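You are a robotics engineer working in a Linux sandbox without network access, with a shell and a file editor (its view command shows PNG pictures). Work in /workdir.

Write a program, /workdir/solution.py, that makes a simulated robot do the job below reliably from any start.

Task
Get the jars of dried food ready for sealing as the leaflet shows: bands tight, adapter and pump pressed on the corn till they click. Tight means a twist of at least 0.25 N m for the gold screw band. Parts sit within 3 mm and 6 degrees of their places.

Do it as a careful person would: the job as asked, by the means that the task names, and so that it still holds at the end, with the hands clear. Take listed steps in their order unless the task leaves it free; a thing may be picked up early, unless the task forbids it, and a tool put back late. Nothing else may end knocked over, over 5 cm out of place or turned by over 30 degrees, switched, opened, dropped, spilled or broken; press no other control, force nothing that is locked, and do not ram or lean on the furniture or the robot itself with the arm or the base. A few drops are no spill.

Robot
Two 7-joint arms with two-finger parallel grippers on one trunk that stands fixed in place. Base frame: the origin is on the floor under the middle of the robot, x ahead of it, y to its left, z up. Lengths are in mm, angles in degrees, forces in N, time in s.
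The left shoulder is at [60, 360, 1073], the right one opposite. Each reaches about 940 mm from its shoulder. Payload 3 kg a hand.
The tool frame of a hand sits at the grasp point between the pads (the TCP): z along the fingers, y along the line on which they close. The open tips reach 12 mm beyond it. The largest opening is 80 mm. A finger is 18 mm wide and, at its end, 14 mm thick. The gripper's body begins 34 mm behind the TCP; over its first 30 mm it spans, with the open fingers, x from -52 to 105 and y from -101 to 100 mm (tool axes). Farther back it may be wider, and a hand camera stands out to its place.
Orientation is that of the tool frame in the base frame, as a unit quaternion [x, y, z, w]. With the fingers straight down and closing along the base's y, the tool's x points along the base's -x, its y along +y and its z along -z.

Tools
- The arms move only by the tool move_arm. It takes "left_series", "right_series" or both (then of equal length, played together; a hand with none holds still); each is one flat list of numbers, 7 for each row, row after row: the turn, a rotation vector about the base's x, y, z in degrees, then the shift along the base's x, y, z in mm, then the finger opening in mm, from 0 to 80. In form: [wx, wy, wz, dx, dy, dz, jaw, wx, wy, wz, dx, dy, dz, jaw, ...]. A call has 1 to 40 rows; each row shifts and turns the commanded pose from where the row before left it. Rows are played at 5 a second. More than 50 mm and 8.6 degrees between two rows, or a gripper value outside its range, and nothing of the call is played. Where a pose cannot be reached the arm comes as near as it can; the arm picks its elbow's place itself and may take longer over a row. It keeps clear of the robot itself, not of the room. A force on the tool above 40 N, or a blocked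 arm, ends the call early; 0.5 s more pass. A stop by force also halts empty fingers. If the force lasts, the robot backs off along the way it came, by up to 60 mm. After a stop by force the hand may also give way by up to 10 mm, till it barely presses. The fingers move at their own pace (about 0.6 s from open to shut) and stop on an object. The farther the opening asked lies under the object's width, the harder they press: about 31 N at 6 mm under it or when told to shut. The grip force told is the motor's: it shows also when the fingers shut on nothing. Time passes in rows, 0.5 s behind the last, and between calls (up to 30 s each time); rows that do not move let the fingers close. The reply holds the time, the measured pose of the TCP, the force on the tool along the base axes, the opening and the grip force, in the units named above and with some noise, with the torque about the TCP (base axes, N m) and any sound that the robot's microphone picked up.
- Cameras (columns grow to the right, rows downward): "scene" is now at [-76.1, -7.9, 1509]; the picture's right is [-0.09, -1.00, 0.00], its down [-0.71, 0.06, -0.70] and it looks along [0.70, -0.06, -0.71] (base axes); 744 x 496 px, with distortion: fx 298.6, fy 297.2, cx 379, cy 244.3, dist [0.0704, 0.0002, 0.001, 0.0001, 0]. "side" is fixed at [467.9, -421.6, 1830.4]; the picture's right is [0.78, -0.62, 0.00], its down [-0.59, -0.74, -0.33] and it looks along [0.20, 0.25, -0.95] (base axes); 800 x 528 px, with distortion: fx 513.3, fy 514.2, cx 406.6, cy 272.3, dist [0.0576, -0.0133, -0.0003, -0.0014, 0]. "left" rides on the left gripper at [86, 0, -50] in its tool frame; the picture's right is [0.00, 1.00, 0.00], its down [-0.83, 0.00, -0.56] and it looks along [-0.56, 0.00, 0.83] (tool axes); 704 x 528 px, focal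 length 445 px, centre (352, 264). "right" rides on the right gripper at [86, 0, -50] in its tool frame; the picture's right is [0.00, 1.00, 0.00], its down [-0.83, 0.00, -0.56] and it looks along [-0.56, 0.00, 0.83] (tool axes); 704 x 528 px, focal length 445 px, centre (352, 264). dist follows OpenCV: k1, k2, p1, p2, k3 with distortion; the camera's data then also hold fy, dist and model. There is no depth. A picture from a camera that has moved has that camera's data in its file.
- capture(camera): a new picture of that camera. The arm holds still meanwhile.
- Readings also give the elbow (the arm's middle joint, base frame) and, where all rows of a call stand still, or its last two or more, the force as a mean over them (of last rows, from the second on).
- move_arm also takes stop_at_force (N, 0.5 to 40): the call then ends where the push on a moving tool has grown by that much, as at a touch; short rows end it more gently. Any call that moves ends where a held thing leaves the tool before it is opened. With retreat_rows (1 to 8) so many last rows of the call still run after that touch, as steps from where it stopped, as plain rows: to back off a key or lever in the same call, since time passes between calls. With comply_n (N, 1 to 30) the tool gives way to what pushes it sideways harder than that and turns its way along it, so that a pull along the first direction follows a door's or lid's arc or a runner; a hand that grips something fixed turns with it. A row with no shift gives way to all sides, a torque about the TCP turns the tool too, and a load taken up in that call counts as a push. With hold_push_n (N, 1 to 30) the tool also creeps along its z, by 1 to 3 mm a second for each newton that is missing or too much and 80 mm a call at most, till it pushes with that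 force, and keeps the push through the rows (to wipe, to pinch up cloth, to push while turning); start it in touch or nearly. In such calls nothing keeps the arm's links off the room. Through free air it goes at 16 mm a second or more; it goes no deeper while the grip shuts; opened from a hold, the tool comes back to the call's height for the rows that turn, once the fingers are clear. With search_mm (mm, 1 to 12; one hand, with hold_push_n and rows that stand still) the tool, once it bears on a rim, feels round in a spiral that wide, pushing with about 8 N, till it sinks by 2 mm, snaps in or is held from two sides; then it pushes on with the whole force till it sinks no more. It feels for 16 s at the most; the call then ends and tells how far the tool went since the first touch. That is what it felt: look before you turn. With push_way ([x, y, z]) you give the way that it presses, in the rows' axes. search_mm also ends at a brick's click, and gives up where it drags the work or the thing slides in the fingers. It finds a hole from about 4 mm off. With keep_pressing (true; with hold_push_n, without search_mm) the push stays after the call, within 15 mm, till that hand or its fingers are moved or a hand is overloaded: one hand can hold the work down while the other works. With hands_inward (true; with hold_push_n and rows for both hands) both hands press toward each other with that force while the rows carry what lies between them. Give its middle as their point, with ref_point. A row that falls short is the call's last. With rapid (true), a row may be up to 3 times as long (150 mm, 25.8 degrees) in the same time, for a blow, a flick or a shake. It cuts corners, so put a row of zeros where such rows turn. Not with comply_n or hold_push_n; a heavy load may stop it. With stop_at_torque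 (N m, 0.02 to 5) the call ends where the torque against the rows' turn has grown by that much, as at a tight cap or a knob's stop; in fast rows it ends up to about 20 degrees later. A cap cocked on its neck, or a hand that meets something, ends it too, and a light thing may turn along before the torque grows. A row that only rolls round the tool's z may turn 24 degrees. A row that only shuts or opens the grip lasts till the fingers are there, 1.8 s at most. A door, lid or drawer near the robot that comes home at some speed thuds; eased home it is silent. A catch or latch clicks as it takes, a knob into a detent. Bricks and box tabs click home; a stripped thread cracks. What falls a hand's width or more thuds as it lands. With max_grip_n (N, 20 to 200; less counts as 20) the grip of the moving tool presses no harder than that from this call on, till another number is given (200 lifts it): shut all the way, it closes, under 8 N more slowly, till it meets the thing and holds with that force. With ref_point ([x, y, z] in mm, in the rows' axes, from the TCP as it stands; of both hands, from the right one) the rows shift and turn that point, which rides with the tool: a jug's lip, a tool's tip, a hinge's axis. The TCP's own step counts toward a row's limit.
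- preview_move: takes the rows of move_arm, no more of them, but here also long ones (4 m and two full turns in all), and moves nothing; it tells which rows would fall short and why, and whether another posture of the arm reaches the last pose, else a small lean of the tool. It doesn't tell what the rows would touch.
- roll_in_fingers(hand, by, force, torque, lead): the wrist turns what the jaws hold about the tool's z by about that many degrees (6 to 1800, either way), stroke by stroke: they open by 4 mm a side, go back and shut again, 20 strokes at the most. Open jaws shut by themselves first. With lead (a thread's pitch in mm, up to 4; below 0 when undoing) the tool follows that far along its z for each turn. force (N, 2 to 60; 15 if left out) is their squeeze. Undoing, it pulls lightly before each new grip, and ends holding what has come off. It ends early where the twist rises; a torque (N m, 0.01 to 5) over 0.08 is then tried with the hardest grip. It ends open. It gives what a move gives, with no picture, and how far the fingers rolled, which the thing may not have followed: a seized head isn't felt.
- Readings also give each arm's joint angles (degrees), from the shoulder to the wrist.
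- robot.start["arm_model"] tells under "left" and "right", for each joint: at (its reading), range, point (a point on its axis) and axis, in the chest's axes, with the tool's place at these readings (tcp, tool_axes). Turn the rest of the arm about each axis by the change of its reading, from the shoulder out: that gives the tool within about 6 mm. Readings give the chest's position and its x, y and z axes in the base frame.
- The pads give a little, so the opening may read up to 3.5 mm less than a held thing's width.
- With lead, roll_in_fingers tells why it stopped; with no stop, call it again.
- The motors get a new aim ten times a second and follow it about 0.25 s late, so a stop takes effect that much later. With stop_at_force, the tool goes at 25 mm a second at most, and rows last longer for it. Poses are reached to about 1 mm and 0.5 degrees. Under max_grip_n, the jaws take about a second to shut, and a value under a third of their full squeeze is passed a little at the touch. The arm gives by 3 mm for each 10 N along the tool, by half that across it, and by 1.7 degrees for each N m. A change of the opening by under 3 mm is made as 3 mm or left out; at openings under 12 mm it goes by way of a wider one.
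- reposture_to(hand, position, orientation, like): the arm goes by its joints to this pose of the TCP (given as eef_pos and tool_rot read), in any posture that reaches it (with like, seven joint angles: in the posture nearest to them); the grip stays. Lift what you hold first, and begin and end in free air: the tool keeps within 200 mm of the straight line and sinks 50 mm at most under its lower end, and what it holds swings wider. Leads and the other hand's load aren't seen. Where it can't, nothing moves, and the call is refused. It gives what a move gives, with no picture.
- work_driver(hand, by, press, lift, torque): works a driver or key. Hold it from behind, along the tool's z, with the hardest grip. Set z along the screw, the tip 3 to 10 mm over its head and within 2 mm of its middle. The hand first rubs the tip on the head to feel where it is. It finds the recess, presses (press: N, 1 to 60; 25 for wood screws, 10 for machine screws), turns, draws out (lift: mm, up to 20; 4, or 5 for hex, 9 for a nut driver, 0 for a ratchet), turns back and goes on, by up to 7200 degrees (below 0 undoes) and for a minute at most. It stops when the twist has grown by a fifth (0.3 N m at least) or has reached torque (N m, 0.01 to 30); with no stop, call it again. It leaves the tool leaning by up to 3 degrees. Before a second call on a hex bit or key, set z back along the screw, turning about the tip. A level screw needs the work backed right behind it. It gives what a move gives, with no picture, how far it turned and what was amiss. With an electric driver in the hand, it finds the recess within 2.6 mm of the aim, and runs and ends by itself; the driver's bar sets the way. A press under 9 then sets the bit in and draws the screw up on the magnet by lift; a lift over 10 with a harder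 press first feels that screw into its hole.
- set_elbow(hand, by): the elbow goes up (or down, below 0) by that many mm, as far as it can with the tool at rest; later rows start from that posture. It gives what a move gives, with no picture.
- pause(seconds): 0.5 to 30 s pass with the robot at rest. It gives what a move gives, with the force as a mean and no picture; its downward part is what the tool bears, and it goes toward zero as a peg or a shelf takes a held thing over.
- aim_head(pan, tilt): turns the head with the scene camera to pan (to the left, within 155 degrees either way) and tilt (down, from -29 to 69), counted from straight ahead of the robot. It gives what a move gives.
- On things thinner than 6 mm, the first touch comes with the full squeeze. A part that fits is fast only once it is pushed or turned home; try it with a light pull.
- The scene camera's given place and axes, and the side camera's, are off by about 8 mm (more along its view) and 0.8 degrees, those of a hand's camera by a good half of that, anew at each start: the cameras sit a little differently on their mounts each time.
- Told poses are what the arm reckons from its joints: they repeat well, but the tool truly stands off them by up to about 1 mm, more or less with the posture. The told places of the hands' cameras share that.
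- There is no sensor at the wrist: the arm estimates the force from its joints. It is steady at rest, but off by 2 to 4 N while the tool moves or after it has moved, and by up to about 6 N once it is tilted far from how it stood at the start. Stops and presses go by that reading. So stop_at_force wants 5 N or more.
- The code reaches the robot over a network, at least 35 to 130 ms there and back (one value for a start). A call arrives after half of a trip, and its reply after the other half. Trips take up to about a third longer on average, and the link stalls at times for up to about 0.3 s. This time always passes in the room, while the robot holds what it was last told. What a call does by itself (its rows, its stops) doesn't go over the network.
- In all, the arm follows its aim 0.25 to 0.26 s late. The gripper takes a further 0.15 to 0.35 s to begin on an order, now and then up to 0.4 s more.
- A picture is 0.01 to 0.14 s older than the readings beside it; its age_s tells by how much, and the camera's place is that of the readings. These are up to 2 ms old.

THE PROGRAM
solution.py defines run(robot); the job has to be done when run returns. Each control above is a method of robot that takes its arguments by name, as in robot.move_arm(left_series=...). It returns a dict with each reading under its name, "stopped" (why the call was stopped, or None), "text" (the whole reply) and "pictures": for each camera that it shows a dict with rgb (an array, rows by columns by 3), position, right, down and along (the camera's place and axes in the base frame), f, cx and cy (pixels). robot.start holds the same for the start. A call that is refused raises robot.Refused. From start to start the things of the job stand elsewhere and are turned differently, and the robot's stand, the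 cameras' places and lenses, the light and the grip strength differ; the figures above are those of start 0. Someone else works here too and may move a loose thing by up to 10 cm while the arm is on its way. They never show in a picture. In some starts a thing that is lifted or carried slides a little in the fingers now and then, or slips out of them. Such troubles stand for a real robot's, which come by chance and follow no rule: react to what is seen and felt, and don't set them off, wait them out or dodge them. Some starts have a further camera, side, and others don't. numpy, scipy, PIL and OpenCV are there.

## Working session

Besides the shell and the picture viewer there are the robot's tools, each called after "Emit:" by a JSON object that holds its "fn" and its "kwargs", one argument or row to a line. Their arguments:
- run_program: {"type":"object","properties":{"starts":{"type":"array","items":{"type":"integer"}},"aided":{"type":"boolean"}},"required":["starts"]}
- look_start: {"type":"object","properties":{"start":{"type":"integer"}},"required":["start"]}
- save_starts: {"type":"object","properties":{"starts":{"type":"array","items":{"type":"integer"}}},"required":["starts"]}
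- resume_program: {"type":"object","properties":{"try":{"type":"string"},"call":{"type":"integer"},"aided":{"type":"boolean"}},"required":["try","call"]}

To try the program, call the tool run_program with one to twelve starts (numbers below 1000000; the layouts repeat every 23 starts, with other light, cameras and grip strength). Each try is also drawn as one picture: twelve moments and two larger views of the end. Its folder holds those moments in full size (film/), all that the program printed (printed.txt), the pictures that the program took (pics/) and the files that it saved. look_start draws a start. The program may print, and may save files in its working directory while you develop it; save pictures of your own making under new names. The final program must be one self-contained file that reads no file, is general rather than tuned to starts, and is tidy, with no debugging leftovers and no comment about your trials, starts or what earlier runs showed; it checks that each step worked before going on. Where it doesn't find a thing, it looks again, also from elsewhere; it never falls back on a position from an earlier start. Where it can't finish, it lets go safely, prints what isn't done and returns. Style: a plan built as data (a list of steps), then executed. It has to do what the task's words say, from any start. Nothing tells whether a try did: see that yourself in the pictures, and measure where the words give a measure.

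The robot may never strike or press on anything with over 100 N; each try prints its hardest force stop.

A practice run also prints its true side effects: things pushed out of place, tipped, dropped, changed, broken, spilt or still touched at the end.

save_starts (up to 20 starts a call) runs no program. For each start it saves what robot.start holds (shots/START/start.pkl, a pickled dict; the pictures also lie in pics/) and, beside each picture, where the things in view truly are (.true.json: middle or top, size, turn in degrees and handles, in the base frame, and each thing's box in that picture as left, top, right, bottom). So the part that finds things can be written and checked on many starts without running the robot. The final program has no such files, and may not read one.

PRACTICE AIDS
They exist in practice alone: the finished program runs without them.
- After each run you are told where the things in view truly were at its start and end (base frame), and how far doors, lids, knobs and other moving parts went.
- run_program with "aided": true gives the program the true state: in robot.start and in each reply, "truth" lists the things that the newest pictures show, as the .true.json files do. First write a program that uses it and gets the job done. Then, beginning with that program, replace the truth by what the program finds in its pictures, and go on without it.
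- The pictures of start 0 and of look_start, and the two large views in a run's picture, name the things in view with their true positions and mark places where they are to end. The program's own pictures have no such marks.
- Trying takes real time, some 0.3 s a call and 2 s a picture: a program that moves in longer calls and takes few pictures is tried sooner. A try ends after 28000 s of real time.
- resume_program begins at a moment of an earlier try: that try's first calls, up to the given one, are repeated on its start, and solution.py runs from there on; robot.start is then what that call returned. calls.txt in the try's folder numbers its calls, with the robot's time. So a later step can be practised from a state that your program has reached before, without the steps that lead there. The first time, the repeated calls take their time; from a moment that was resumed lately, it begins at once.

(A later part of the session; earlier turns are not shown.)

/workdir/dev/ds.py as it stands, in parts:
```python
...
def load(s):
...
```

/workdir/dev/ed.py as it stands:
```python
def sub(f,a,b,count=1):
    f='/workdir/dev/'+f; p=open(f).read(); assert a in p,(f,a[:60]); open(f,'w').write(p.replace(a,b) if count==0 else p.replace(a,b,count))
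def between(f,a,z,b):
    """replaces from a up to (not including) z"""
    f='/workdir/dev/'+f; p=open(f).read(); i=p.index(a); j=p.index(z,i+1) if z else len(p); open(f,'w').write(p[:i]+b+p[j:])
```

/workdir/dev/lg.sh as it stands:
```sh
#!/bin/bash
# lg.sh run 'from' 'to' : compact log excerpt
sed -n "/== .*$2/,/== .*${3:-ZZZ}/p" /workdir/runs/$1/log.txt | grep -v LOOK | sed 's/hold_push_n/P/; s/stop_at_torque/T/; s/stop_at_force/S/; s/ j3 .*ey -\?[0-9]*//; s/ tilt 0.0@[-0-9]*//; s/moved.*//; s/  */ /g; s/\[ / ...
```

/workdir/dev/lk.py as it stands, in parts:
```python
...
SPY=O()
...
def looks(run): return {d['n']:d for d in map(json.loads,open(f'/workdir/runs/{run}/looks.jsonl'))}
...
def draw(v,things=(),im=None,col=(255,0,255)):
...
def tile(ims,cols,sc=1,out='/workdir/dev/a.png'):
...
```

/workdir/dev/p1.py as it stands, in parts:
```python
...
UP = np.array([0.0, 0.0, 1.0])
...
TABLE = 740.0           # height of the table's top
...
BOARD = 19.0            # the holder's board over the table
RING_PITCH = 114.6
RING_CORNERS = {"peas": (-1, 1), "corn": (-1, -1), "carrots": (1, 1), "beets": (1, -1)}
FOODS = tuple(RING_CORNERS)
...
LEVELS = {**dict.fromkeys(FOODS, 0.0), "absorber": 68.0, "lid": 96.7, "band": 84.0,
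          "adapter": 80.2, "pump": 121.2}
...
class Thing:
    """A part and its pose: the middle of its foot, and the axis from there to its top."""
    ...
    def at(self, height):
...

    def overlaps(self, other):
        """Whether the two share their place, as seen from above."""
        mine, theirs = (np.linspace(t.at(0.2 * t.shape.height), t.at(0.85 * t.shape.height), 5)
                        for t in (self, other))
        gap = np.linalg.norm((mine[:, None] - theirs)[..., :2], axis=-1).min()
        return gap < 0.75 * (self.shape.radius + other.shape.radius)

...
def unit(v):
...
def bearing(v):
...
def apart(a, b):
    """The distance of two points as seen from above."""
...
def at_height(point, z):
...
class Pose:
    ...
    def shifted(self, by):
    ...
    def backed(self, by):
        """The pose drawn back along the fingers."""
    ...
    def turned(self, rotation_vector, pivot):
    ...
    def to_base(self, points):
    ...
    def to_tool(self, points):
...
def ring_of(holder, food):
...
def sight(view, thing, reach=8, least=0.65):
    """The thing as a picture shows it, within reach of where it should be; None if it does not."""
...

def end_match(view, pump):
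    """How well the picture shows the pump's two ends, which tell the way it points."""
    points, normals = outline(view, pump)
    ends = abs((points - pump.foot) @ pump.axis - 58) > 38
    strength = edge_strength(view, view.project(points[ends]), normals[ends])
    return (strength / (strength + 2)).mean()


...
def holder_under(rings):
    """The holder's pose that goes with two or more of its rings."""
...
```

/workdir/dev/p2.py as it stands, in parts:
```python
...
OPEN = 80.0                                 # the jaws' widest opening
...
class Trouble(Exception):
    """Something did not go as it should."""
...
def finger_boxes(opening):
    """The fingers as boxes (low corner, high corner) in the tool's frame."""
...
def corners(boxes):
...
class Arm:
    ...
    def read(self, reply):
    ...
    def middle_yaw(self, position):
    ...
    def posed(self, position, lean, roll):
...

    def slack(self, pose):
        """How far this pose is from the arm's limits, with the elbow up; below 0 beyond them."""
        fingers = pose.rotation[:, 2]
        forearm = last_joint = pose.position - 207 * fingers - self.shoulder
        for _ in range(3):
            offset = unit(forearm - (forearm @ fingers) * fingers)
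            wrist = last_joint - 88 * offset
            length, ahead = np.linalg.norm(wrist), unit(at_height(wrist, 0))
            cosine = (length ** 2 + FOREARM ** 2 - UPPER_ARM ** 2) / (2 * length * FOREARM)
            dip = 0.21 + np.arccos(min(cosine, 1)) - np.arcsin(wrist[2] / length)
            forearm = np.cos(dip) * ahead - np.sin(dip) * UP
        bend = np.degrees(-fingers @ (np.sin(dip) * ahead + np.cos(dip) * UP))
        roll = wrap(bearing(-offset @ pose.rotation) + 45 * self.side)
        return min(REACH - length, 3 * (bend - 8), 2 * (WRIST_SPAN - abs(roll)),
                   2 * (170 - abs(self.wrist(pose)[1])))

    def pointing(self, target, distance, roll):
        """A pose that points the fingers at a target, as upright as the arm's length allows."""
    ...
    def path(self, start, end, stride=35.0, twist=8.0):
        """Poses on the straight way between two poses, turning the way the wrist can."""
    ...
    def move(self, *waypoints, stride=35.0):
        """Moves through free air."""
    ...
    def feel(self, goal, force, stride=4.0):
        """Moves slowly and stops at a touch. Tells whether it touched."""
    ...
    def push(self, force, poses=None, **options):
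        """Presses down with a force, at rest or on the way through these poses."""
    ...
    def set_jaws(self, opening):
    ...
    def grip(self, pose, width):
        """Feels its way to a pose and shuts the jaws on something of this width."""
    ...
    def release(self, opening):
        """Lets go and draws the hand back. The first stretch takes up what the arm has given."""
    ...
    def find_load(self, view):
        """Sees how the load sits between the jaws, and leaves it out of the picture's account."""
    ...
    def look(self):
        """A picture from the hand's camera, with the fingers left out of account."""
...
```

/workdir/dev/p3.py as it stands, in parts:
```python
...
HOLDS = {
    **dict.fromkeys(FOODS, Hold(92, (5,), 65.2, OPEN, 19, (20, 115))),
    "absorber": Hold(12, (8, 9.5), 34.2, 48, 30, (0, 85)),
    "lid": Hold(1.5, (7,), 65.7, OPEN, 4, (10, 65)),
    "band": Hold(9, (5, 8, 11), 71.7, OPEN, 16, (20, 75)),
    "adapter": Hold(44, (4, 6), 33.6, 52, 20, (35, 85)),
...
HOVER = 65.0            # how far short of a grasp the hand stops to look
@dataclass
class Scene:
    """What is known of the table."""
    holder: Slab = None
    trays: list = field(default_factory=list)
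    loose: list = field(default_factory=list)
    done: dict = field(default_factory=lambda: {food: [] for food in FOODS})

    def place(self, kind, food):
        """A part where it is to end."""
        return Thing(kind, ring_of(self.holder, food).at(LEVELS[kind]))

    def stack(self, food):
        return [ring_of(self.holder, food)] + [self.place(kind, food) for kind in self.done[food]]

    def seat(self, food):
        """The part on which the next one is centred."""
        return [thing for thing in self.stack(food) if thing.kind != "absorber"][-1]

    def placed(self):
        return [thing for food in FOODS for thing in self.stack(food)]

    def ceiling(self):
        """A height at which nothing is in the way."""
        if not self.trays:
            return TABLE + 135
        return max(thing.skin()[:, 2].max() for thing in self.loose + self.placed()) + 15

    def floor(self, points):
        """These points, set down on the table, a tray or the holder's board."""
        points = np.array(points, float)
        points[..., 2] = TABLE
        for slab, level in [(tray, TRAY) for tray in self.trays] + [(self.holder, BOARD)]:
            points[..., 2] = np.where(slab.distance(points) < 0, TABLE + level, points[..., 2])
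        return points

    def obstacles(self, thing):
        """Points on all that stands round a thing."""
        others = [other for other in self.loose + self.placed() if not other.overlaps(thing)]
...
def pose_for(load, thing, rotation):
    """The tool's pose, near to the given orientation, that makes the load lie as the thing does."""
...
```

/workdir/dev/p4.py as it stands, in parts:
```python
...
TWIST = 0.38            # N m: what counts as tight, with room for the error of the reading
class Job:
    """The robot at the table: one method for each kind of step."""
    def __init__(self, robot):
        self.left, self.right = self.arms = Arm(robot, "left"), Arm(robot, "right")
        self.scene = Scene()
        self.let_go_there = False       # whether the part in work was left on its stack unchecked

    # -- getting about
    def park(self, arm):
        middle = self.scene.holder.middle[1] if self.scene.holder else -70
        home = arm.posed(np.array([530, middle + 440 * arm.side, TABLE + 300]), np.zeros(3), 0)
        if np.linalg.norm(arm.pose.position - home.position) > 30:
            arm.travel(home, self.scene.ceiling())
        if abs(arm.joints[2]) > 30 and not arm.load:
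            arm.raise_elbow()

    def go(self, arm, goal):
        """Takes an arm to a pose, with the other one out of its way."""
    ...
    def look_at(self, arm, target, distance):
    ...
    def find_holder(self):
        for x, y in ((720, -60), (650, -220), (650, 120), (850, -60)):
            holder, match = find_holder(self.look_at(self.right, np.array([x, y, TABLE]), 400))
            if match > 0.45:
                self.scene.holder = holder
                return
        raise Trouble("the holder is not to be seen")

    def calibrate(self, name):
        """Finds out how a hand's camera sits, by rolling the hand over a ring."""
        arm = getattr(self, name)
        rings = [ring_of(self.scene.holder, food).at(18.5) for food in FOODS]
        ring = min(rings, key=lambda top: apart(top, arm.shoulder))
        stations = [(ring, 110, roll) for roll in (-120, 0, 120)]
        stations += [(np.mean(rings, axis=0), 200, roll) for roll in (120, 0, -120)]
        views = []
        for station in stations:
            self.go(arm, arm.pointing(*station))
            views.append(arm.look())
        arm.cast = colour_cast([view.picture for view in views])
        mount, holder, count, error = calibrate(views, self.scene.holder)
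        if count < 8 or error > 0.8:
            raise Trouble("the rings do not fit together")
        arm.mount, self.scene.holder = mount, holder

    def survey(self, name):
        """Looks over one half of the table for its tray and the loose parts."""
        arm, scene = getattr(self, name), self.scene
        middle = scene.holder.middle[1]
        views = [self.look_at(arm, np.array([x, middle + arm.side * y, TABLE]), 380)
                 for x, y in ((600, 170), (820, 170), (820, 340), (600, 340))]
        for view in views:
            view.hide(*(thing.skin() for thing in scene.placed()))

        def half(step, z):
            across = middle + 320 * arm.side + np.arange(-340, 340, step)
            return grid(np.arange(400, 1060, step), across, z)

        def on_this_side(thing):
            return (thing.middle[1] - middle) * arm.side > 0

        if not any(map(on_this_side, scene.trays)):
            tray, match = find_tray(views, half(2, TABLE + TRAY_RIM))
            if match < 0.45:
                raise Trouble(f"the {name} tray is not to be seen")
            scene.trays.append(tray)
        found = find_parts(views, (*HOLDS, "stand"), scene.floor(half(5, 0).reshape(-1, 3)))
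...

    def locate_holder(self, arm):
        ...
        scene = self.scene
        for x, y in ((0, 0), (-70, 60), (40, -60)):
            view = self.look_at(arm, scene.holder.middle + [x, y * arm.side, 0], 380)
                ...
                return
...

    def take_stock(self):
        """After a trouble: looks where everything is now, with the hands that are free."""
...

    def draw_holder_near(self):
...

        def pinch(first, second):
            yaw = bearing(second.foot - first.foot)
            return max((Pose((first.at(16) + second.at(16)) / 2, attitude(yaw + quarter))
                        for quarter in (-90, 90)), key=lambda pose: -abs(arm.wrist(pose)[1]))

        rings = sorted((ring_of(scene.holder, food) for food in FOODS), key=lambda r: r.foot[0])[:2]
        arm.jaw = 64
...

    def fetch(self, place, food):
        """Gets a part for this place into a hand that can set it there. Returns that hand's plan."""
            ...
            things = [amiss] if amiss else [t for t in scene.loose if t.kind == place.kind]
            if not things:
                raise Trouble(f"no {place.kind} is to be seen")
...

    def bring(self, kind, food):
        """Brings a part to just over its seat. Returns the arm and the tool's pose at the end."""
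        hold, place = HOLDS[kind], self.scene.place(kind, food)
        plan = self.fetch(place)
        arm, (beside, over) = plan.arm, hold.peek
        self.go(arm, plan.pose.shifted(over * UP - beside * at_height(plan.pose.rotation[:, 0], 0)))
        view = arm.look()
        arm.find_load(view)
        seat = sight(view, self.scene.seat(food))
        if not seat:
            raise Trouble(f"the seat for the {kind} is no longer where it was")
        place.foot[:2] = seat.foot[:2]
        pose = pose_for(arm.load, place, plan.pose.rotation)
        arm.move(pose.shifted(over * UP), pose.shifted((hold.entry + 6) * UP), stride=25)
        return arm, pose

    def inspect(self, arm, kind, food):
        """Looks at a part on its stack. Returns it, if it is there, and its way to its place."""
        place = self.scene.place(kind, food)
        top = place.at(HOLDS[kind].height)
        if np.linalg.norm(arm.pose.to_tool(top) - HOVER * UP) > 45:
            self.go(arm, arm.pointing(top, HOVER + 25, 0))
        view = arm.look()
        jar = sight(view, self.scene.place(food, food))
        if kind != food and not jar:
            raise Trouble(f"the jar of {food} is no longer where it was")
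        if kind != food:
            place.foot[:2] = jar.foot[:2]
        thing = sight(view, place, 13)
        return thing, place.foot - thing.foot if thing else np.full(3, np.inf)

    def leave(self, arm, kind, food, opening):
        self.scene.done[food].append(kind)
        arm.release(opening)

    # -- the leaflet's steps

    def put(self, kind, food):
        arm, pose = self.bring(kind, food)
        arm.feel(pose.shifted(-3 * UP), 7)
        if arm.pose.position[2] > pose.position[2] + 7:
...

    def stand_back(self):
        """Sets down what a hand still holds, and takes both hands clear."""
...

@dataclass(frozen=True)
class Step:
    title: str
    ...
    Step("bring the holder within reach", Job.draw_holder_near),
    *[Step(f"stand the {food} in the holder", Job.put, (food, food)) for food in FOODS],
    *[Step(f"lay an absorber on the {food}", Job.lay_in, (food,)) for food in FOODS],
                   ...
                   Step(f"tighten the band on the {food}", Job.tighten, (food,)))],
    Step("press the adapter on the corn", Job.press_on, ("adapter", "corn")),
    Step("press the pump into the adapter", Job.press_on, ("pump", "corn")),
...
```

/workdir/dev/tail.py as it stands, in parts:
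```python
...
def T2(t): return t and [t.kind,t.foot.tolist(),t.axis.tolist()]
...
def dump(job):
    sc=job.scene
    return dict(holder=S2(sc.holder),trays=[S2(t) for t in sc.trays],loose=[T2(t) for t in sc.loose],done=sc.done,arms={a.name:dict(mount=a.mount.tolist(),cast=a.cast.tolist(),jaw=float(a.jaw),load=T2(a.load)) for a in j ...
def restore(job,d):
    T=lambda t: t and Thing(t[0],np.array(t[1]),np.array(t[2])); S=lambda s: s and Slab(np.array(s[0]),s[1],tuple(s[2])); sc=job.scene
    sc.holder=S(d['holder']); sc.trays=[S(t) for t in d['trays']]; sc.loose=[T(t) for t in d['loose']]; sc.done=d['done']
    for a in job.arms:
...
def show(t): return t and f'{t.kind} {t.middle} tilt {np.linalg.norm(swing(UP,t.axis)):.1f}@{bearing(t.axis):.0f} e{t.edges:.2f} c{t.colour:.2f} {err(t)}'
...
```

Emit:
{"fn": "run_program", "kwargs": {
  "starts": [5],
  "aided": true
}}

```text
start 5: the program ran to its end; ended at 130 s after 57 calls; force stops 0; side effects: none; picture: runs/018_start5/film.png
truly, at the start (base frame, mm): jar holder middle [742.0, 28.0, 758.0], turned -97.0 degrees; jar of dried corn middle [641.0, 235.0, 793.0], turned -90.0 degrees; oxygen absorber middle [557.0, 457.0, 748.0], turned 50.0 degrees; gold jar lid middle [612.0, -177.0, 758.0], turned -89.0 degrees; jar of dried peas middle [641.0, 335.0, 793.0], turned -90.0 degrees; oxygen absorber middle [658.0, 426.0, 752.0], turned 124.0 degrees; gold jar lid middle [613.0, -277.0, 758.0], turned -89.0 degrees; jar of dried carrots middle [745.0, 235.0, 793.0], turned -90.0 degrees; oxygen absorber middle [760.0, 425.0, 752.0], turned 8.0 degrees; gold jar lid middle [716.0, -176.0, 758.0], turned -89.0 degrees; jar of dried beets middle [745.0, 335.0, 793.0], turned -90.0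 degrees; oxygen absorber middle [848.0, 407.0, 752.0], turned 83.0 degrees; gold jar lid middle [717.0, -276.0, 758.0], turned -89.0 degrees; gold screw band middle [596.0, -377.0, 753.0], turned -119.0 degrees; gold screw band middle [718.0, -376.0, 753.0], turned -89.0 degrees; gold screw band middle [822.0, -374.0, 753.0], turned -89.0 degrees
truly, at the end (base frame, mm): jar holder middle [647.0, 20.0, 758.0], turned -97.0 degrees; jar of dried corn middle [641.0, 235.0, 793.0], turned -90.0 degrees; oxygen absorber middle [557.0, 457.0, 748.0], turned 50.0 degrees; gold jar lid middle [612.0, -177.0, 758.0], turned -89.0 degrees; jar of dried peas middle [641.0, 335.0, 793.0], turned -90.0 degrees; oxygen absorber middle [658.0, 426.0, 752.0], turned 124.0 degrees; gold jar lid middle [613.0, -277.0, 758.0], turned -89.0 degrees; jar of dried carrots middle [745.0, 235.0, 793.0], turned -90.0 degrees; oxygen absorber middle [760.0, 425.0, 752.0], turned 8.0 degrees; gold jar lid middle [716.0, -176.0, 758.0], turned -89.0 degrees; jar of dried beets middle [745.0, 335.0, 793.0], turned -90.0 degrees; oxygen absorber middle [848.0, 407.0, 752.0], turned 83.0 degrees; gold jar lid middle [717.0, -276.0, 758.0], turned -89.0 degrees; gold screw band middle [596.0, -377.0, 753.0], turned -119.0 degrees; gold screw band middle [718.0, -376.0, 753.0], turned -89.0 degrees; gold screw band middle [822.0, -374.0, 753.0], turned -89.0 degrees
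Traceback (most recent call last):
  File "solution.py", line 1496, in attempt
    try: ok=_attempt(job,step,refused)
            ~~~~~~~~^^^^^^^^^^^^^^^^^^
  File "solution.py", line 1420, in attempt
    step.action(job, *step.arguments)
    ~~~~~~~~~~~^^^^^^^^^^^^^^^^^^^^^^
  File "solution.py", line 1294, in put
    arm, pose = self.bring(kind, food)
                ~~~~~~~~~~^^^^^^^^^^^^
  File "solution.py", line 1259, in bring
    plan = self.fetch(place)
TypeError: Job.fetch() missing 1 required positional argument: 'food'

Not done: stand the peas in the holder, and the 24 steps after it.
```

```bash
cd /workdir/dev; sed -i 's/plan = self.fetch(place)/plan = self.fetch(place, food)/' p4.py; wc -l p?.py; python -m pyflakes --version; python mk.py
```

```text
  624 p1.py
  256 p2.py
  184 p3.py
  368 p4.py
 1432 total
python3.13: No module named pyflakes
```

Emit:
{"fn": "run_program", "kwargs": {
  "starts": [5],
  "aided": true
}}

```text
start 5: the program ran to its end; ended at 502 s after 282 calls; force stops 0; side effects: none; picture: runs/019_start5/film.png
truly, at the start (base frame, mm): jar holder middle [742.0, 28.0, 758.0], turned -97.0 degrees; jar of dried corn middle [641.0, 235.0, 793.0], turned -90.0 degrees; oxygen absorber middle [557.0, 457.0, 748.0], turned 50.0 degrees; gold jar lid middle [612.0, -177.0, 758.0], turned -89.0 degrees; jar of dried peas middle [641.0, 335.0, 793.0], turned -90.0 degrees; oxygen absorber middle [658.0, 426.0, 752.0], turned 124.0 degrees; gold jar lid middle [613.0, -277.0, 758.0], turned -89.0 degrees; jar of dried carrots middle [745.0, 235.0, 793.0], turned -90.0 degrees; oxygen absorber middle [760.0, 425.0, 752.0], turned 8.0 degrees; gold jar lid middle [716.0, -176.0, 758.0], turned -89.0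 degrees; jar of dried beets middle [745.0, 335.0, 793.0], turned -90.0 degrees; oxygen absorber middle [848.0, 407.0, 752.0], turned 83.0 degrees; gold jar lid middle [717.0, -276.0, 758.0], turned -89.0 degrees; gold screw band middle [596.0, -377.0, 753.0], turned -119.0 degrees; gold screw band middle [718.0, -376.0, 753.0], turned -89.0 degrees; gold screw band middle [822.0, -374.0, 753.0], turned -89.0 degrees
truly, at the end (base frame, mm): jar holder middle [648.0, 21.0, 758.0], turned -97.0 degrees; jar of dried corn middle [588.0, -29.0, 808.0], turned -130.0 degrees; oxygen absorber middle [716.0, 72.0, 835.0], turned 1.0 degrees; gold jar lid middle [612.0, -177.0, 758.0], turned -89.0 degrees; jar of dried peas middle [601.0, 85.0, 808.0], turned -108.0 degrees; oxygen absorber middle [588.0, -28.0, 835.0], turned 134.0 degrees; gold jar lid middle [613.0, -277.0, 758.0], turned -89.0 degrees; jar of dried carrots middle [715.0, 72.0, 808.0], turned -80.0 degrees; oxygen absorber middle [602.0, 87.0, 835.0], turned 21.0 degrees; gold jar lid middle [716.0, -176.0, 758.0], turned -89.0 degrees; jar of dried beets middle [702.0, -42.0, 808.0], turned -100.0 degrees; oxygen absorber middle [701.0, -41.0, 835.0], turned 103.0 degrees; gold jar lid middle [602.0, 85.0, 857.0], turned -98.0 degrees; gold screw band middle [596.0, -377.0, 753.0], turned -119.0 degrees; gold screw band middle [718.0, -376.0, 753.0], turned -89.0 degrees; gold screw band middle [822.0, -374.0, 753.0], turned -89.0 degrees
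lay a lid on the peas: the lid does not sit in its place
lay a lid on the peas: the lid does not sit in its place
lay a lid on the peas: the lid does not sit in its place
Not done: lay a lid on the peas, and the 12 steps after it.
```

```bash
cd /workdir/dev; ./lg.sh 019_start5 'centre the absorber on the peas' 'lid on the peas' | grep -E '==|sight|P=|S=' | head -32;  ./lg.sh 019_start5 'lid on the peas' | grep -B2 TROUBLE; grep -B4 TROUBLE ../runs/019_start5/log.txt | grep LOOK
```

```text
== centre the absorber on the peas (call 158)
 sight peas [600.3 85.8 808. ] e0.96 c0.17 err [0.3 -0.2 -0. ] 
 sight absorber [597.3 90.9 835. ] e1.02 c1.00 err [0.3 -0.1 -0. ] 
 #164 302s r move6 S=5 [598.4 89.2 855. ] F [0 0 1] Tz -0.07 w 0.0 row 6 (right): TOUCH as was asked; the command
 #165 304s r move7 P=4 [601.2 84.5 855.2] F [-1 1 3] Tz -0.15 w 0.0 
 sight peas [600.1 86.2 808. ] e1.01 c0.10 err [0.1 0.2 -0. ] 
 sight absorber [600. 86.6 835. ] e1.08 c1.00 err [0. 0.6 -0. ] 
== centre the absorber on the corn (call 168)
 sight corn [587.4 -28.6 808. ] e0.98 c0.14 err [-0.6 0.4 -0. ] 
 sight absorber [583.4 -26.1 835. ] e1.08 c1.00 err [-0.6 -0.1 -0. ] 
 #173 313s r move6 S=5 [584.3 -26.6 855. ] F [1 1 0] Tz 0.03 w 0.0 row 6 (right): TOUCH as was asked; the command
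 #174 315s r move6 P=4 [588.8 -28.4 855.1] F [-2 4 4] Tz -0.05 w 0.0 
 sight corn [587.5 -28.6 808. ] e0.97 c0.12 err [-0.5 0.4 -0. ] 
 sight absorber [587.5 -28.2 835. ] e1.06 c1.00 err [-0.5 -0.2 -0. ] 
== centre the absorber on the carrots (call 177)
 sight carrots [715.7 72.1 808. ] e0.96 c0.14 err [0.7 0.1 -0. ] 
 sight absorber [712.2 68.3 835. ] e0.79 c0.99 err [0.2 0.3 -0. ] 
 #182 325s r move6 S=5 [713.3 69.2 855. ] F [2 1 0] Tz -0.01 w 0.0 row 6 (right): TOUCH as was asked; the command
 #183 327s r move6 P=4 [717.6 73.7 854.9] F [0 -2 5] Tz 0.00 w 0.0 
 sight carrots [715.4 72.3 808. ] e0.99 c0.16 err [0.4 0.3 -0. ] 
 sight absorber [716.2 72.7 835. ] e1.06 c1.00 err [0.2 0.7 -0. ] 
== centre the absorber on the beets (call 186)
 sight beets [701.6 -41.5 808. ] e1.02 c0.13 err [0.6 0.5 -0. ] 
 sight absorber [698.3 -37.8 835. ] e1.15 c1.00 err [0.3 0.2 -0. ] 
 #191 337s r move6 S=5 [700. -38.8 855.1] F [2 1 -1] Tz 0.01 w 0.0 row 6 (right): TOUCH as was asked; the command
 #192 339s r move6 P=4 [702.6 -42.1 855. ] F [-1 3 3] Tz -0.20 w 0.0 
 sight beets [701.7 -41.5 808. ] e1.05 c0.10 err [-0.3 0.5 -0. ] 
 sight absorber [701. -41. 835.] e1.16 c1.00 err [-0. 0. -0.] 
== lay a lid on the peas (call 195)
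 sight peas [600.8 88.5 808. ] e0.68 c0.00 err [0.8 2.5 -0. ] 
 sight lid [600.5 85.8 857.2] e0.87 c0.99 err [0.5 -0.2 0.2] 
 !! TROUBLE the lid does not sit in its place
--
 sight peas [599.9 89.3 808. ] e0.68 c0.00 err [-1.1 3.3 0. ] 
 sight lid [603. 85.9 857.2] e0.86 c0.95 err [2. -0.1 0.2] 
 !! TROUBLE the lid does not sit in its place
--
 sight peas [599.6 89.1 808. ] e0.72 c0.00 err [-1.4 4.1 0. ] 
 sight lid [602.8 85.9 857.2] e0.90 c0.96 err [0.8 0.9 0.2] 
 !! TROUBLE the lid does not sit in its place
 #208 LOOK right
 #244 LOOK left
 #282 LOOK left
```

```bash
cd /workdir/dev; python - <<'E'
from ed import *
between('p3.py','@dataclass\nclass Scene:','    def ceiling(','''class Scene:
    """What is known of the table. A stack is a ring of the holder and all that stands in it."""

    def __init__(self):
        self.holder = None
        self.trays = []
        self.loose = []
        self.stacks = {food: [Thing(food + " ring", (TABLE + BOARD) * UP)] for food in FOODS}

    def set_holder(self, holder):
        self.holder = holder
        for food in FOODS:
            self.set_stack(food, ring_of(holder, food).foot)

    def set_stack(self, food, middle):
        for thing in self.stacks[food]:
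            thing.foot = at_height(middle, thing.foot[2])

    def place(self, kind, food):
        """A part where it is to end."""
        return Thing(kind, self.stacks[food][0].at(LEVELS[kind]))

    def seat(self, food):
        """The part on which the next one is centred."""
        return [thing for thing in self.stacks[food] if thing.kind != "absorber"][-1]

    def placed(self):
        return sum(self.stacks.values(), [])

''')
sub('p4.py','''        self.let_go_there = False       # whether the part in work was left on its stack unchecked
''','')
sub('p4.py','self.scene.holder = holder','self.scene.set_holder(holder)')
sub('p4.py','''        arm.mount, self.scene.holder = mount, holder''','''        arm.mount = mount
        self.scene.set_holder(holder)''')
between('p4.py','        for x, y in ((0, 0), (-70','    def take_stock','''        middle = scene.holder.middle
        for x, y in ((0, 0), (-70, 60), (40, -60)):
            view = self.look_at(arm, middle + [x, y * arm.side, 0], 380)
            guess = find_holder(view)[0]
            seats = {food: sight(view, scene.seat(food).over(ring_of(guess, food).foot))
                     for food in FOODS}
            seats = {food: seat for food, seat in seats.items() if seat}
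            if len(seats) > 2:
                scene.set_holder(holder_under(seats))
                return
        raise Trouble("the holder is not to be seen")

''')
sub('p1.py','''    def overlaps(self''','''    def over(self, point, rise=0.0):
        """The same thing with its foot over a point, and higher by rise."""
        return replace(self, foot=at_height(point, self.foot[2] + rise))

    def overlaps(self''')
sub('p3.py','''        for thing in self.stacks[food]:
            thing.foot = at_height(middle, thing.foot[2])''','''        self.stacks[food] = [thing.over(middle) for thing in self.stacks[food]]''')
between('p4.py','    def fetch(self','            if not things','''    def fetch(self, place):
        """Gets a part for this place into a hand that can set it there. Returns that hand's plan."""
        scene = self.scene
        if not any(arm.load for arm in self.arms):
            things = [thing for thing in scene.loose if thing.kind == place.kind]
''')
sub('p4.py','''            self.let_go_there = False
''','')
between('p4.py','    def bring(self','    def stand_back','''    def bring(self, kind, food):
        """Brings a part to just over its seat. Returns the arm and the tool's pose at the end."""
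        hold = HOLDS[kind]
        plan = self.fetch(self.scene.place(kind, food))
        arm, (beside, over) = plan.arm, hold.peek
        self.go(arm, plan.pose.shifted(over * UP - beside * at_height(plan.pose.rotation[:, 0], 0)))
        view = arm.look()
        arm.find_load(view)
        self.find_seat(view, food)
        pose = pose_for(arm.load, self.scene.place(kind, food), plan.pose.rotation)
        arm.move(pose.shifted(over * UP), pose.shifted((hold.entry + 6) * UP), stride=25)
        return arm, pose

    def leave(self, arm, food, opening):
        self.scene.stacks[food].append(self.scene.place(arm.load.kind, food))
        arm.release(opening)

    # -- looking at a stack

    def handier_arm(self, food):
        """The right arm, unless the left one is at the stack and can work on it upright."""
        top = self.scene.place("lid", food).at(HOVER + 25)
        at_ease = self.left.slack(self.left.upright(top)) > 10
        return self.left if at_ease and apart(self.left.pose.position, top) < 60 else self.right

    def look_down(self, arm, food):
        top = self.scene.place("lid", food).foot
        if np.linalg.norm(arm.pose.to_tool(top) - HOVER * UP) > 35 or arm.jaw < 30:
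            arm.jaw = OPEN
            self.go(arm, arm.pointing(top, HOVER + 10, 0))
        return arm.look()

    def find_seat(self, view, food):
        """Measures where a stack stands. Returns its top part as the picture shows it."""
        seat = sight_on_stack(view, self.scene.seat(food))
        if not seat:
            raise Trouble(f"the {self.scene.seat(food).kind} is not where it should be")
        self.scene.set_stack(food, seat.middle)
        return seat

    def is_on(self, kind, food):
        """Whether an earlier attempt has left this part on the stack."""
        stack = self.scene.stacks[food]
        if stack[-1].kind == kind and not sight_on_stack(self.look_down(self.right, food), stack[-1]):
            stack.pop()
        return stack[-1].kind == kind

    # -- the leaflet's steps

    def lower(self, kind, food):
        arm, pose = self.bring(kind, food)
        arm.feel(pose.shifted(-3 * UP), 7)
        if arm.pose.position[2] > pose.position[2] + 9:
            raise Trouble(f"the {kind} does not go down to its seat")
        self.leave(arm, food, OPEN)
        return arm

    def stand_jar(self, food):
        arm = self.right if self.is_on(food, food) else self.lower(food, food)
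        self.find_seat(self.look_down(arm, food), food)

    def lay_absorber(self, food):
        """The fingers do not fit into a jar beside an absorber. So they let go of it at the rim,
        and then draw it to the middle under their tips."""
        if not self.is_on("absorber", food):
            arm, pose = self.bring("absorber", food)
            tips = pose.to_base(corners(finger_boxes(arm.width)))[..., 2].min()
            arm.feel(pose.shifted((self.scene.seat(food).at(99)[2] - tips) * UP), 7)
            self.leave(arm, food, arm.width + 4.5)
        arm = self.handier_arm(food)
        for _ in range(5):
            view = self.look_down(arm, food)
            jar = self.find_seat(view, food)
            absorber = sight_on_stack(view, self.scene.place("absorber", food))
            if not absorber:
                raise Trouble("the absorber is not to be seen in the jar")
            way = at_height(jar.foot - absorber.foot, 0)
            if np.linalg.norm(way) < 1.2:
                return
            touch = arm.upright(absorber.at(28) + 0.3 * way)
            arm.set_jaws(0)
            arm.move(touch.backed(20))
            arm.feel(touch.backed(-3), 5)
            if arm.pose.position[2] < touch.position[2] + 5:
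                goal = arm.aim.shifted(way + 0.5 * unit(way))
                arm.push(4, [arm.aim] * 2 + arm.path(arm.aim, goal, 1.5))
            arm.move(arm.aim.backed(40))
        raise Trouble("the absorber does not stay in the middle")

    def lay_lid(self, food):
        """A lid that lies off the middle is squeezed into line with the jar's neck."""
        arm = self.right if self.is_on("lid", food) else self.lower("lid", food)
        place = self.scene.place("lid", food)
        for _ in range(4):
            lid = sight_on_stack(self.look_down(arm, food), place)
            if not lid:
                raise Trouble("the lid is not to be seen on the jar")
            if apart(lid.foot, place.foot) < 1.8:
                return
            arm = self.handier_arm(food)
            squeeze = arm.across(place.at(8), lid.foot - place.foot)
            self.go(arm, squeeze.backed(20))
            arm.grip(squeeze, HOLDS["lid"].width)
            arm.release(OPEN)
        raise Trouble("the lid does not stay in the middle")

    def screw_band(self, food):
        """For the last of the way the band is pressed hard, or the jar would turn in its ring."""
        if not self.is_on("band", food):
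            arm, pose = self.bring("band", food)
            arm.feel(pose, 7)
            if arm.pose.position[2] > pose.position[2] + 2 * THREAD:
                arm.push(10, search_mm=3)
            if arm.pose.position[2] > pose.position[2] + 2 * THREAD:
                raise Trouble("the band does not go over the lid")
            self.leave(arm, food, OPEN)
        arm, tight = self.right, False
        for force in (23, 23, 26, 30, 30, 30):
            band = self.find_seat(self.look_down(arm, food), food)
            home = band.foot[2] - self.scene.place("band", food).foot[2] < THREAD / 2
            if tight and home:
                return
            force, sweep, pace = (force, 120, 5) if home else (8, 240, 12)
            start = arm.upright(band.at(13), sweep - 120)
            arm.move(start.backed(HOVER), start.backed(24))
            arm.grip(start, HOLDS["band"].width)
            arm.push(force, [arm.aim.turned(-angle * UP, start.position)
                             for angle in [0] * 4 + list(range(0, sweep + 1, pace))],
                     stop_at_torque=TWIST)
            tight = home and "torque" in (arm.stopped or "")
            arm.release(OPEN)
        raise Trouble("the band does not get tight")

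    def press_on(self, kind, food):
        if self.scene.seat(food).kind == kind:
            return
        arm, pose = self.bring(kind, food)
        arm.heard = ""
        arm.feel(pose, 7)
        if arm.pose.position[2] > pose.position[2] + HOLDS[kind].entry - 3:
            arm.push(12, search_mm=4)
        for force in (16, 23, 30):
            if "snap" not in arm.heard:
                arm.push(force)
        if "snap" not in arm.heard:
            raise Trouble(f"the {kind} did not click")
        self.leave(arm, food, HOLDS[kind].opening)

''')
between('p4.py','    *[Step(f"stand the','    Step("press the adapter','''    *[Step(f"stand the {food} in the holder", Job.stand_jar, (food,)) for food in FOODS],
    *[Step(f"lay an absorber on the {food}", Job.lay_absorber, (food,)) for food in FOODS],
    *[Step(f"lay a lid on the {food}", Job.lay_lid, (food,)) for food in FOODS],
    *[Step(f"screw a band on the {food}", Job.screw_band, (food,))
      for food in FOODS if food != "corn"],
''')
between('p4.py','        def pinch(first','        rings = sorted','''        def pinch(first, second):
            return arm.across((first.at(16) + second.at(16)) / 2, second.foot - first.foot)

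''')
sub('p4.py','arm.posed(np.array([530, middle + 440 * arm.side, TABLE + 300]), np.zeros(3), 0)','arm.upright(np.array([530, middle + 440 * arm.side, TABLE + 300]))')
sub('p2.py','''    def slack(self''','''    def upright(self, position, roll=0.0):
        return self.posed(position, np.zeros(3), roll)

    def across(self, position, line):
        """The upright pose in which the jaws shut along a line."""
        return self.upright(position, (bearing(line) - self.middle_yaw(position)) % 180 - 90)

    def slack(self''')
sub('p1.py','def end_match(','''def sight_on_stack(view, thing):
    """The same for a part on a jar, where a band may still be at the top of its thread."""
    rises = (0, THREAD) if thing.kind == "band" else (0,)
    sights = [sight(view, thing.over(thing.foot, rise), 12) for rise in rises]
    return max(filter(None, sights), key=lambda seen: seen.edges, default=None)


def end_match(''')
sub('p1.py','RING_PITCH = 114.6','THREAD = 4.8            # how far a band goes down as it is screwed on\nRING_PITCH = 114.6')
sub('tail.py',"done=sc.done","stacks={f:[T2(t) for t in s] for f,s in sc.stacks.items()}")
sub('tail.py',"; sc.done=d['done']","""
    if 'stacks' in d: sc.stacks={f:[T(t) for t in s] for f,s in d['stacks'].items()}
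    elif sc.holder:
        sc.set_holder(sc.holder)
        for f in FOODS: sc.stacks[f]+=[sc.place(k,f) for k in d['done'][f]]""")
E
python mk.py
```

```text
(no output)
```

Emit:
{"fn": "run_program", "kwargs": {
  "starts": [5,7,22],
  "aided": true
}}

```text
start 5: the program ran to its end; ended at 754 s after 416 calls; force stops 0; side effects: none; picture: runs/020_start5/film.png
truly, at the start (base frame, mm): jar holder middle [742.0, 28.0, 758.0], turned -97.0 degrees; jar of dried corn middle [641.0, 235.0, 793.0], turned -90.0 degrees; oxygen absorber middle [557.0, 457.0, 748.0], turned 50.0 degrees; gold jar lid middle [612.0, -177.0, 758.0], turned -89.0 degrees; jar of dried peas middle [641.0, 335.0, 793.0], turned -90.0 degrees; oxygen absorber middle [658.0, 426.0, 752.0], turned 124.0 degrees; gold jar lid middle [613.0, -277.0, 758.0], turned -89.0 degrees; jar of dried carrots middle [745.0, 235.0, 793.0], turned -90.0 degrees; oxygen absorber middle [760.0, 425.0, 752.0], turned 8.0 degrees; gold jar lid middle [716.0, -176.0, 758.0], turned -89.0 degrees; jar of dried beets middle [745.0, 335.0, 793.0], turned -90.0 degrees; oxygen absorber middle [848.0, 407.0, 752.0], turned 83.0 degrees; gold jar lid middle [717.0, -276.0, 758.0], turned -89.0 degrees; gold screw band middle [596.0, -377.0, 753.0], turned -119.0 degrees; gold screw band middle [718.0, -376.0, 753.0], turned -89.0 degrees; gold screw band middle [822.0, -374.0, 753.0], turned -89.0 degrees
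truly, at the end (base frame, mm): jar holder middle [648.0, 21.0, 758.0], turned -97.0 degrees; jar of dried corn middle [588.0, -29.0, 808.0], turned -129.0 degrees; oxygen absorber middle [717.0, 72.0, 835.0], turned -3.0 degrees; gold jar lid middle [703.0, -44.0, 857.0], turned -102.0 degrees; jar of dried peas middle [602.0, 84.0, 808.0], turned -100.0 degrees; oxygen absorber middle [589.0, -29.0, 835.0], turned 136.0 degrees; gold jar lid middle [716.0, 71.0, 857.0], turned -92.0 degrees; jar of dried carrots middle [716.0, 71.0, 808.0], turned -84.0 degrees; oxygen absorber middle [604.0, 84.0, 835.0], turned 29.0 degrees; gold jar lid middle [587.0, -29.0, 857.0], turned -113.0 degrees; jar of dried beets middle [703.0, -43.0, 808.0], turned -102.0 degrees; oxygen absorber middle [705.0, -45.0, 835.0], turned 102.0 degrees; gold jar lid middle [602.0, 84.0, 857.0], turned -86.0 degrees; gold screw band middle [703.0, -43.0, 852.0], turned -36.0 degrees; gold screw band middle [602.0, 84.0, 852.0], turned -15.0 degrees; gold screw band middle [716.0, 71.0, 852.0], turned -18.0 degrees
screw a band on the beets: the fingers met something on their way in
press the pump into the adapter: the pump is out of reach
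press the pump into the adapter: the pump is out of reach
press the pump into the adapter: the pump is out of reach
Not done: press the pump into the adapter, and the 1 steps after it.

start 7: the program ran to its end; ended at 800 s after 417 calls; force stops 0; side effects: none; picture: runs/020_start7/film.png
truly, at the start (base frame, mm): jar holder middle [729.0, -15.0, 758.0], turned -84.0 degrees; jar of dried corn middle [656.0, 214.0, 793.0], turned 98.0 degrees; oxygen absorber middle [603.0, 429.0, 752.0], turned -6.0 degrees; gold jar lid middle [651.0, -216.0, 758.0], turned -90.0 degrees; jar of dried peas middle [646.0, 317.0, 793.0], turned 43.0 degrees; oxygen absorber middle [673.0, 406.0, 752.0], turned -102.0 degrees; gold jar lid middle [650.0, -316.0, 758.0], turned -90.0 degrees; jar of dried carrots middle [753.0, 201.0, 793.0], turned -88.0 degrees; oxygen absorber middle [770.0, 407.0, 752.0], turned -88.0 degrees; gold jar lid middle [755.0, -217.0, 758.0], turned -90.0 degrees; jar of dried beets middle [749.0, 301.0, 793.0], turned -88.0 degrees; oxygen absorber middle [882.0, 325.0, 752.0], turned -136.0 degrees; gold jar lid middle [754.0, -317.0, 758.0], turned -90.0 degrees; gold screw band middle [650.0, -416.0, 753.0], turned -90.0 degrees; gold screw band middle [754.0, -417.0, 753.0], turned -90.0 degrees; gold screw band middle [858.0, -418.0, 753.0], turned -90.0 degrees
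truly, at the end (base frame, mm): jar holder middle [681.0, -20.0, 758.0], turned -83.0 degrees; jar of dried corn middle [634.0, -83.0, 808.0], turned 21.0 degrees; oxygen absorber middle [735.0, 44.0, 835.0], turned -51.0 degrees; gold jar lid middle [749.0, -70.0, 857.0], turned -93.0 degrees; jar of dried peas middle [621.0, 31.0, 808.0], turned 14.0 degrees; oxygen absorber middle [636.0, -83.0, 835.0], turned -72.0 degrees; gold jar lid middle [634.0, -83.0, 857.0], turned -80.0 degrees; jar of dried carrots middle [735.0, 44.0, 808.0], turned -58.0 degrees; oxygen absorber middle [620.0, 31.0, 835.0], turned -56.0 degrees; gold jar lid middle [735.0, 44.0, 857.0], turned -158.0 degrees; jar of dried beets middle [748.0, -70.0, 808.0], turned -90.0 degrees; oxygen absorber middle [748.0, -69.0, 835.0], turned -48.0 degrees; gold jar lid middle [620.0, 32.0, 857.0], turned -89.0 degrees; gold screw band middle [735.0, 44.0, 852.0], turned -6.0 degrees; gold screw band middle [621.0, 31.0, 852.0], turned -4.0 degrees; gold screw band middle [748.0, -70.0, 852.0], turned -7.0 degrees
lay an absorber on the carrots: the left arm fell short
lay an absorber on the carrots: the left arm fell short
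press the pump into the adapter: the pump is no longer where it was
press the pump into the adapter: the pump is no longer where it was
press the pump into the adapter: the pump is no longer where it was
Not done: press the pump into the adapter, and the 1 steps after it.

start 22: the program ran to its end; ended at 721 s after 373 calls; force stops 0; side effects: none; picture: runs/020_start22/film.png
truly, at the start (base frame, mm): jar holder middle [821.0, -160.0, 758.0], turned -176.0 degrees; jar of dried corn middle [641.0, 35.0, 793.0], turned -90.0 degrees; oxygen absorber middle [645.0, 223.0, 752.0], turned 82.0 degrees; gold jar lid middle [621.0, -374.0, 758.0], turned -86.0 degrees; jar of dried peas middle [641.0, 135.0, 793.0], turned -90.0 degrees; oxygen absorber middle [700.0, 240.0, 752.0], turned -90.0 degrees; gold jar lid middle [628.0, -473.0, 758.0], turned -86.0 degrees; jar of dried carrots middle [745.0, 35.0, 793.0], turned -90.0 degrees; oxygen absorber middle [759.0, 253.0, 752.0], turned -10.0 degrees; gold jar lid middle [724.0, -366.0, 758.0], turned -86.0 degrees; jar of dried beets middle [745.0, 135.0, 793.0], turned -90.0 degrees; oxygen absorber middle [873.0, 252.0, 752.0], turned 110.0 degrees; gold jar lid middle [732.0, -465.0, 758.0], turned -86.0 degrees; gold screw band middle [636.0, -573.0, 753.0], turned -86.0 degrees; gold screw band middle [740.0, -565.0, 753.0], turned -86.0 degrees; gold screw band middle [860.0, -511.0, 753.0], turned -137.0 degrees
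truly, at the end (base frame, mm): jar holder middle [647.0, -148.0, 758.0], turned -176.0 degrees; jar of dried corn middle [587.0, -97.0, 808.0], turned -83.0 degrees; oxygen absorber middle [701.0, -90.0, 835.0], turned 38.0 degrees; gold jar lid middle [710.0, -205.0, 857.0], turned -85.0 degrees; jar of dried peas middle [700.0, -90.0, 808.0], turned -120.0 degrees; oxygen absorber middle [590.0, -101.0, 835.0], turned -5.0 degrees; gold jar lid middle [708.0, -204.0, 860.0], turned -73.0 degrees; jar of dried carrots middle [710.0, -205.0, 808.0], turned -141.0 degrees; oxygen absorber middle [710.0, -206.0, 835.0], turned -150.0 degrees; gold jar lid middle [587.0, -97.0, 857.0], turned -166.0 degrees; jar of dried beets middle [595.0, -212.0, 808.0], turned -160.0 degrees; oxygen absorber middle [595.0, -212.0, 835.0], turned 110.0 degrees; gold jar lid middle [701.0, -90.0, 857.0], turned -85.0 degrees; gold screw band middle [636.0, -573.0, 753.0], turned -86.0 degrees; gold screw band middle [740.0, -565.0, 753.0], turned -86.0 degrees; gold screw band middle [860.0, -511.0, 753.0], turned -137.0 degrees
lay a lid on the corn: the lid is not to be seen on the jar
lay a lid on the corn: the lid does not stay in the middle
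lay a lid on the beets: no lid is to be seen
lay a lid on the beets: no lid is to be seen
lay a lid on the beets: no lid is to be seen
Not done: lay a lid on the beets, and the 6 steps after it.
```

```bash
cd /workdir/dev; cat > tr.py <<'E'
import json,sys,numpy as np
run=sys.argv[1]; L=[json.loads(l) for l in open(f'/workdir/runs/{run}/looks.jsonl')]; S=[json.loads(l) for l in open(f'/workdir/runs/{run}/steps.jsonl')]; last={}
for d in L:
    for j in d['truth']:
        if 'dried' in j['name']:
            for a in d['truth']:
                e=np.array(a['centre'])-j['centre']
                if 'absorber' in a['name'] and np.hypot(*e[:2])<20 and e[2]<40:
                    o=(*e[:2].astype(int).tolist(),int((a['yaw']-j['yaw'])%360)); k=j['name'][13:]
                    if k not in last or np.abs(np.subtract(o,last[k])[:2]).sum()>1: print(d['n'],k,o,'|',[s['title'] for s in S if s['call']<d['n']][-1][4:].replace(' on the','')); last[k]=o
E
python tr.py 020_start5 | tail -8; python tr.py 020_start7 | tail -4; python tr.py 020_start22 | tail -3; ./lg.sh 020_start22 'lid on the corn' 'lid on the carrots' | grep -E 'sight lid|load|TROU|S=|sight NONE' | head -24; grep -B2 -m1 'fell short' ../runs/020_start7/log.txt;  ./lg.sh 020_start5 'band on the beets' | grep -B9 'met some'
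```

```text
170 carrots (0, 1, 81) | an absorber carrots
183 beets (-2, 2, 203) | an absorber beets
190 beets (0, 0, 203) | an absorber beets
265 peas (2, 0, 129) | w a band peas
294 carrots (2, 0, 81) | w a band carrots
302 carrots (1, 1, 81) | w a band carrots
347 beets (3, -1, 204) | w a band beets
379 beets (2, -2, 204) | s the pump into the adapter
216 beets (0, 0, 41) | an absorber beets
340 beets (-1, 2, 41) | w a band beets
356 beets (0, 1, 42) | w a band beets
373 corn (2, 0, 267) | s the pump into the adapter
266 corn (7, -4, 80) | a lid corn
273 corn (7, -8, 80) | a lid corn
281 corn (4, -4, 78) | a lid corn
 sight lid [629.1 -473.5 757.9] e0.88 c1.00 err [1.1 -0.5 -0.1] 
 #206 396s r move7 S=8 [629.1 -473.6 765. ] F [1 1 3] Tz -0.15 w 79.5 
 load [-0.2 -0.3 6.9] pitch -1.0 lid [591.8 -91.7 922.3] tilt 1.0@66 e0.63 c0.96 err [0.8 0.3 0.3]
 #211 405s r move4 S=7 [586.3 -97.1 866.9] F [-2 0 2] Tz -0.05 w 65.4 row 4 (right): TOUCH as was asked; the command
 sight lid [585.6 -101. 857.2] e0.65 c0.12 
 #217 413s r move6 S=8 [587.1 -97.7 866. ] F [-1 -2 7] Tz 0.08 w 79.5 
 sight lid [581.6 -99. 857.2] e0.77 c0.15 
 #224 425s r move6 S=8 [586.6 -96.7 865.5] F [-2 1 8] Tz -0.10 w 79.5 
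 sight NONE lid [586.7 -97.1 857.2] None
 !! TROUBLE the lid is not to be seen on the jar
 sight lid [701.7 -90.6 857.2] e0.85 c0.77 err [0.7 -0.6 0.2] 
 sight NONE lid [586.8 -98.8 857.2] None
 sight lid [586.7 -102.1 857.2] e0.66 c0.13 
 sight lid [586.7 -102.1 857.2] e0.66 c0.13 
 #254 490s r move5 S=8 [587.8 -98.5 865.5] F [-1 -1 8] Tz -0.05 w 80.1 
 sight lid [578.6 -97.5 857.2] e0.67 c0.13 
 #261 501s r move6 S=8 [588.5 -97.4 865.3] F [-1 2 7] Tz -0.13 w 79.5 
 sight lid [586.4 -103.2 857.2] e0.66 c0.18 
 #268 516s r move6 S=8 [587.9 -97.9 865.6] F [-2 -2 6] Tz -0.08 w 80.1 
 sight lid [582.6 -98.4 857.2] e0.72 c0.18 
 #275 528s r move6 S=8 [588.8 -98.4 865.2] F [1 -2 5] Tz -0.14 w 79.5 
 !! TROUBLE the lid does not stay in the middle
 sight lid [701.7 -90.6 857.2] e0.87 c0.83 err [0.7 -0.6 0.2] 
 sight NONE lid [586.8 -98.8 857.2] None
   sight absorber [883.2 325.  752.4] tilt 0.0@26 e1.08 c0.33 err [ 1.2 -0.   0.4] moved [ 0.7  0.4 -0. ]
 #146 281s l move2 [884.2 321.9 810.7] F [ 5  3 29] Tz 0.40 w 48.1 j3 -16 ey 320 
   !! TROUBLE the left arm fell short
== screw a band on the beets (call 302)
 grasp 56 ('right', ([598. , -376.9, 752.9]), 'lean 0 roll -3')
 #303 534s r move17 [598. -377.4 823.7] F [1 0 1] Tz -0.04 w 80.0 
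 sight band [596.6 -377. 752.9] e0.69 c1.00 err [0.6 -0. -0.1] 
 #305 535s r move2 [596.6 -377. 782. ] F [0 -1 0] Tz -0.05 w 80.0 
 #306 537s r move6 S=8 [596.8 -377.2 763. ] F [0 -1 1] Tz -0.06 w 80.0 row 6 (right): TOUCH as was asked; the command
 !! TROUBLE the fingers met something on their way in
```

```bash
cd /workdir/dev; cat > t.py <<'E'
exec(open('lk.py').read())
ims=[]
for R,n,k in (('020_start22',204,'lid'),('020_start22',209,None),('020_start22',214,None),('020_start7',145,'absorber'),('020_start5',304,'band'),('020_start7',417,'pump')):
    ns=list(looks(R)); n=min(ns,key=lambda m:abs(m-n)); job,a,v=look(R,n)
    ims.append(draw(v,[t for t in job.scene.loose if t.kind in(k,'pump')]+job.scene.trays)); print(n,a.pose.position,[(q['centre'],q['tilt']) for q in SPY.truth if 'lid' in q['name']] if '22' in R else [show(t) for t in job.scene.loose if t.kind in('pump','stand')])
tile(ims,3,.62)
E
python t.py; ./lg.sh 020_start22 'lid on the corn' | sed -n '8,15p'
```

```text
204 [ 628.8 -475.1  830.1] [([621.0, -374.0, 758.0], 0), ([628.0, -473.0, 758.0], 0), ([724.0, -366.0, 758.0], 0), ([701.0, -90.0, 857.0], 0)]
209 [591.4 -91.7 929.2] [([621.0, -374.0, 758.0], 0), ([591.0, -92.0, 922.0], 0), ([724.0, -366.0, 758.0], 0), ([701.0, -90.0, 857.0], 0)]
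215 [586.  -97.9 931.7] [([621.0, -374.0, 758.0], 0), ([591.0, -102.0, 925.0], 1), ([724.0, -366.0, 758.0], 0), ([701.0, -90.0, 857.0], 0)]
145 [870.2 320.1 829.1] ['stand [854.2 254.1 753.9] tilt 0.0@177 e0.00 c0.00 ']
304 [ 598.  -377.4  823.7] ['pump [842.8 335.5 764.1] tilt 90.0@2 e0.00 c0.00 ', 'stand [849.2 283.7 753.9] tilt 0.0@160 e0.00 c0.00 ']
417 [837.5 287.8 881.5] ['pump [861.2 258.7 794.4] tilt 0.0@-20 e0.00 c0.00 ']
 #208 402s r move17 [591.4 -91.7 929.2] F [-1 -3 2] Tz 0.01 w 65.4 
 load [-0.2 -0.3 6.9] pitch -1.0 lid [591.8 -91.7 922.3] tilt 1.0@66 e0.63 c0.96 err [0.8 0.3 0.3]
 sight corn [586.7 -97.1 808. ] e0.94 c0.06 err [0.7 -0.1 -0. ] 
 #210 404s r move4 [586.4 -97.4 874.1] F [0 -1 2] Tz -0.06 w 65.4 
 #211 405s r move4 S=7 [586.3 -97.1 866.9] F [-2 0 2] Tz -0.05 w 65.4 row 4 (right): TOUCH as was asked; the command
 #212 406s r move2 [586.3 -97.1 866.9] F [-2 0 2] Tz -0.06 w 79.5 
 #213 407s r move1 [585.8 -98.2 890.3] F [0 -1 0] Tz -0.24 w 79.5 
 #214 408s r move2 [586. -97.9 931.7] F [1 0 0] Tz -0.29 w 79.5 
```

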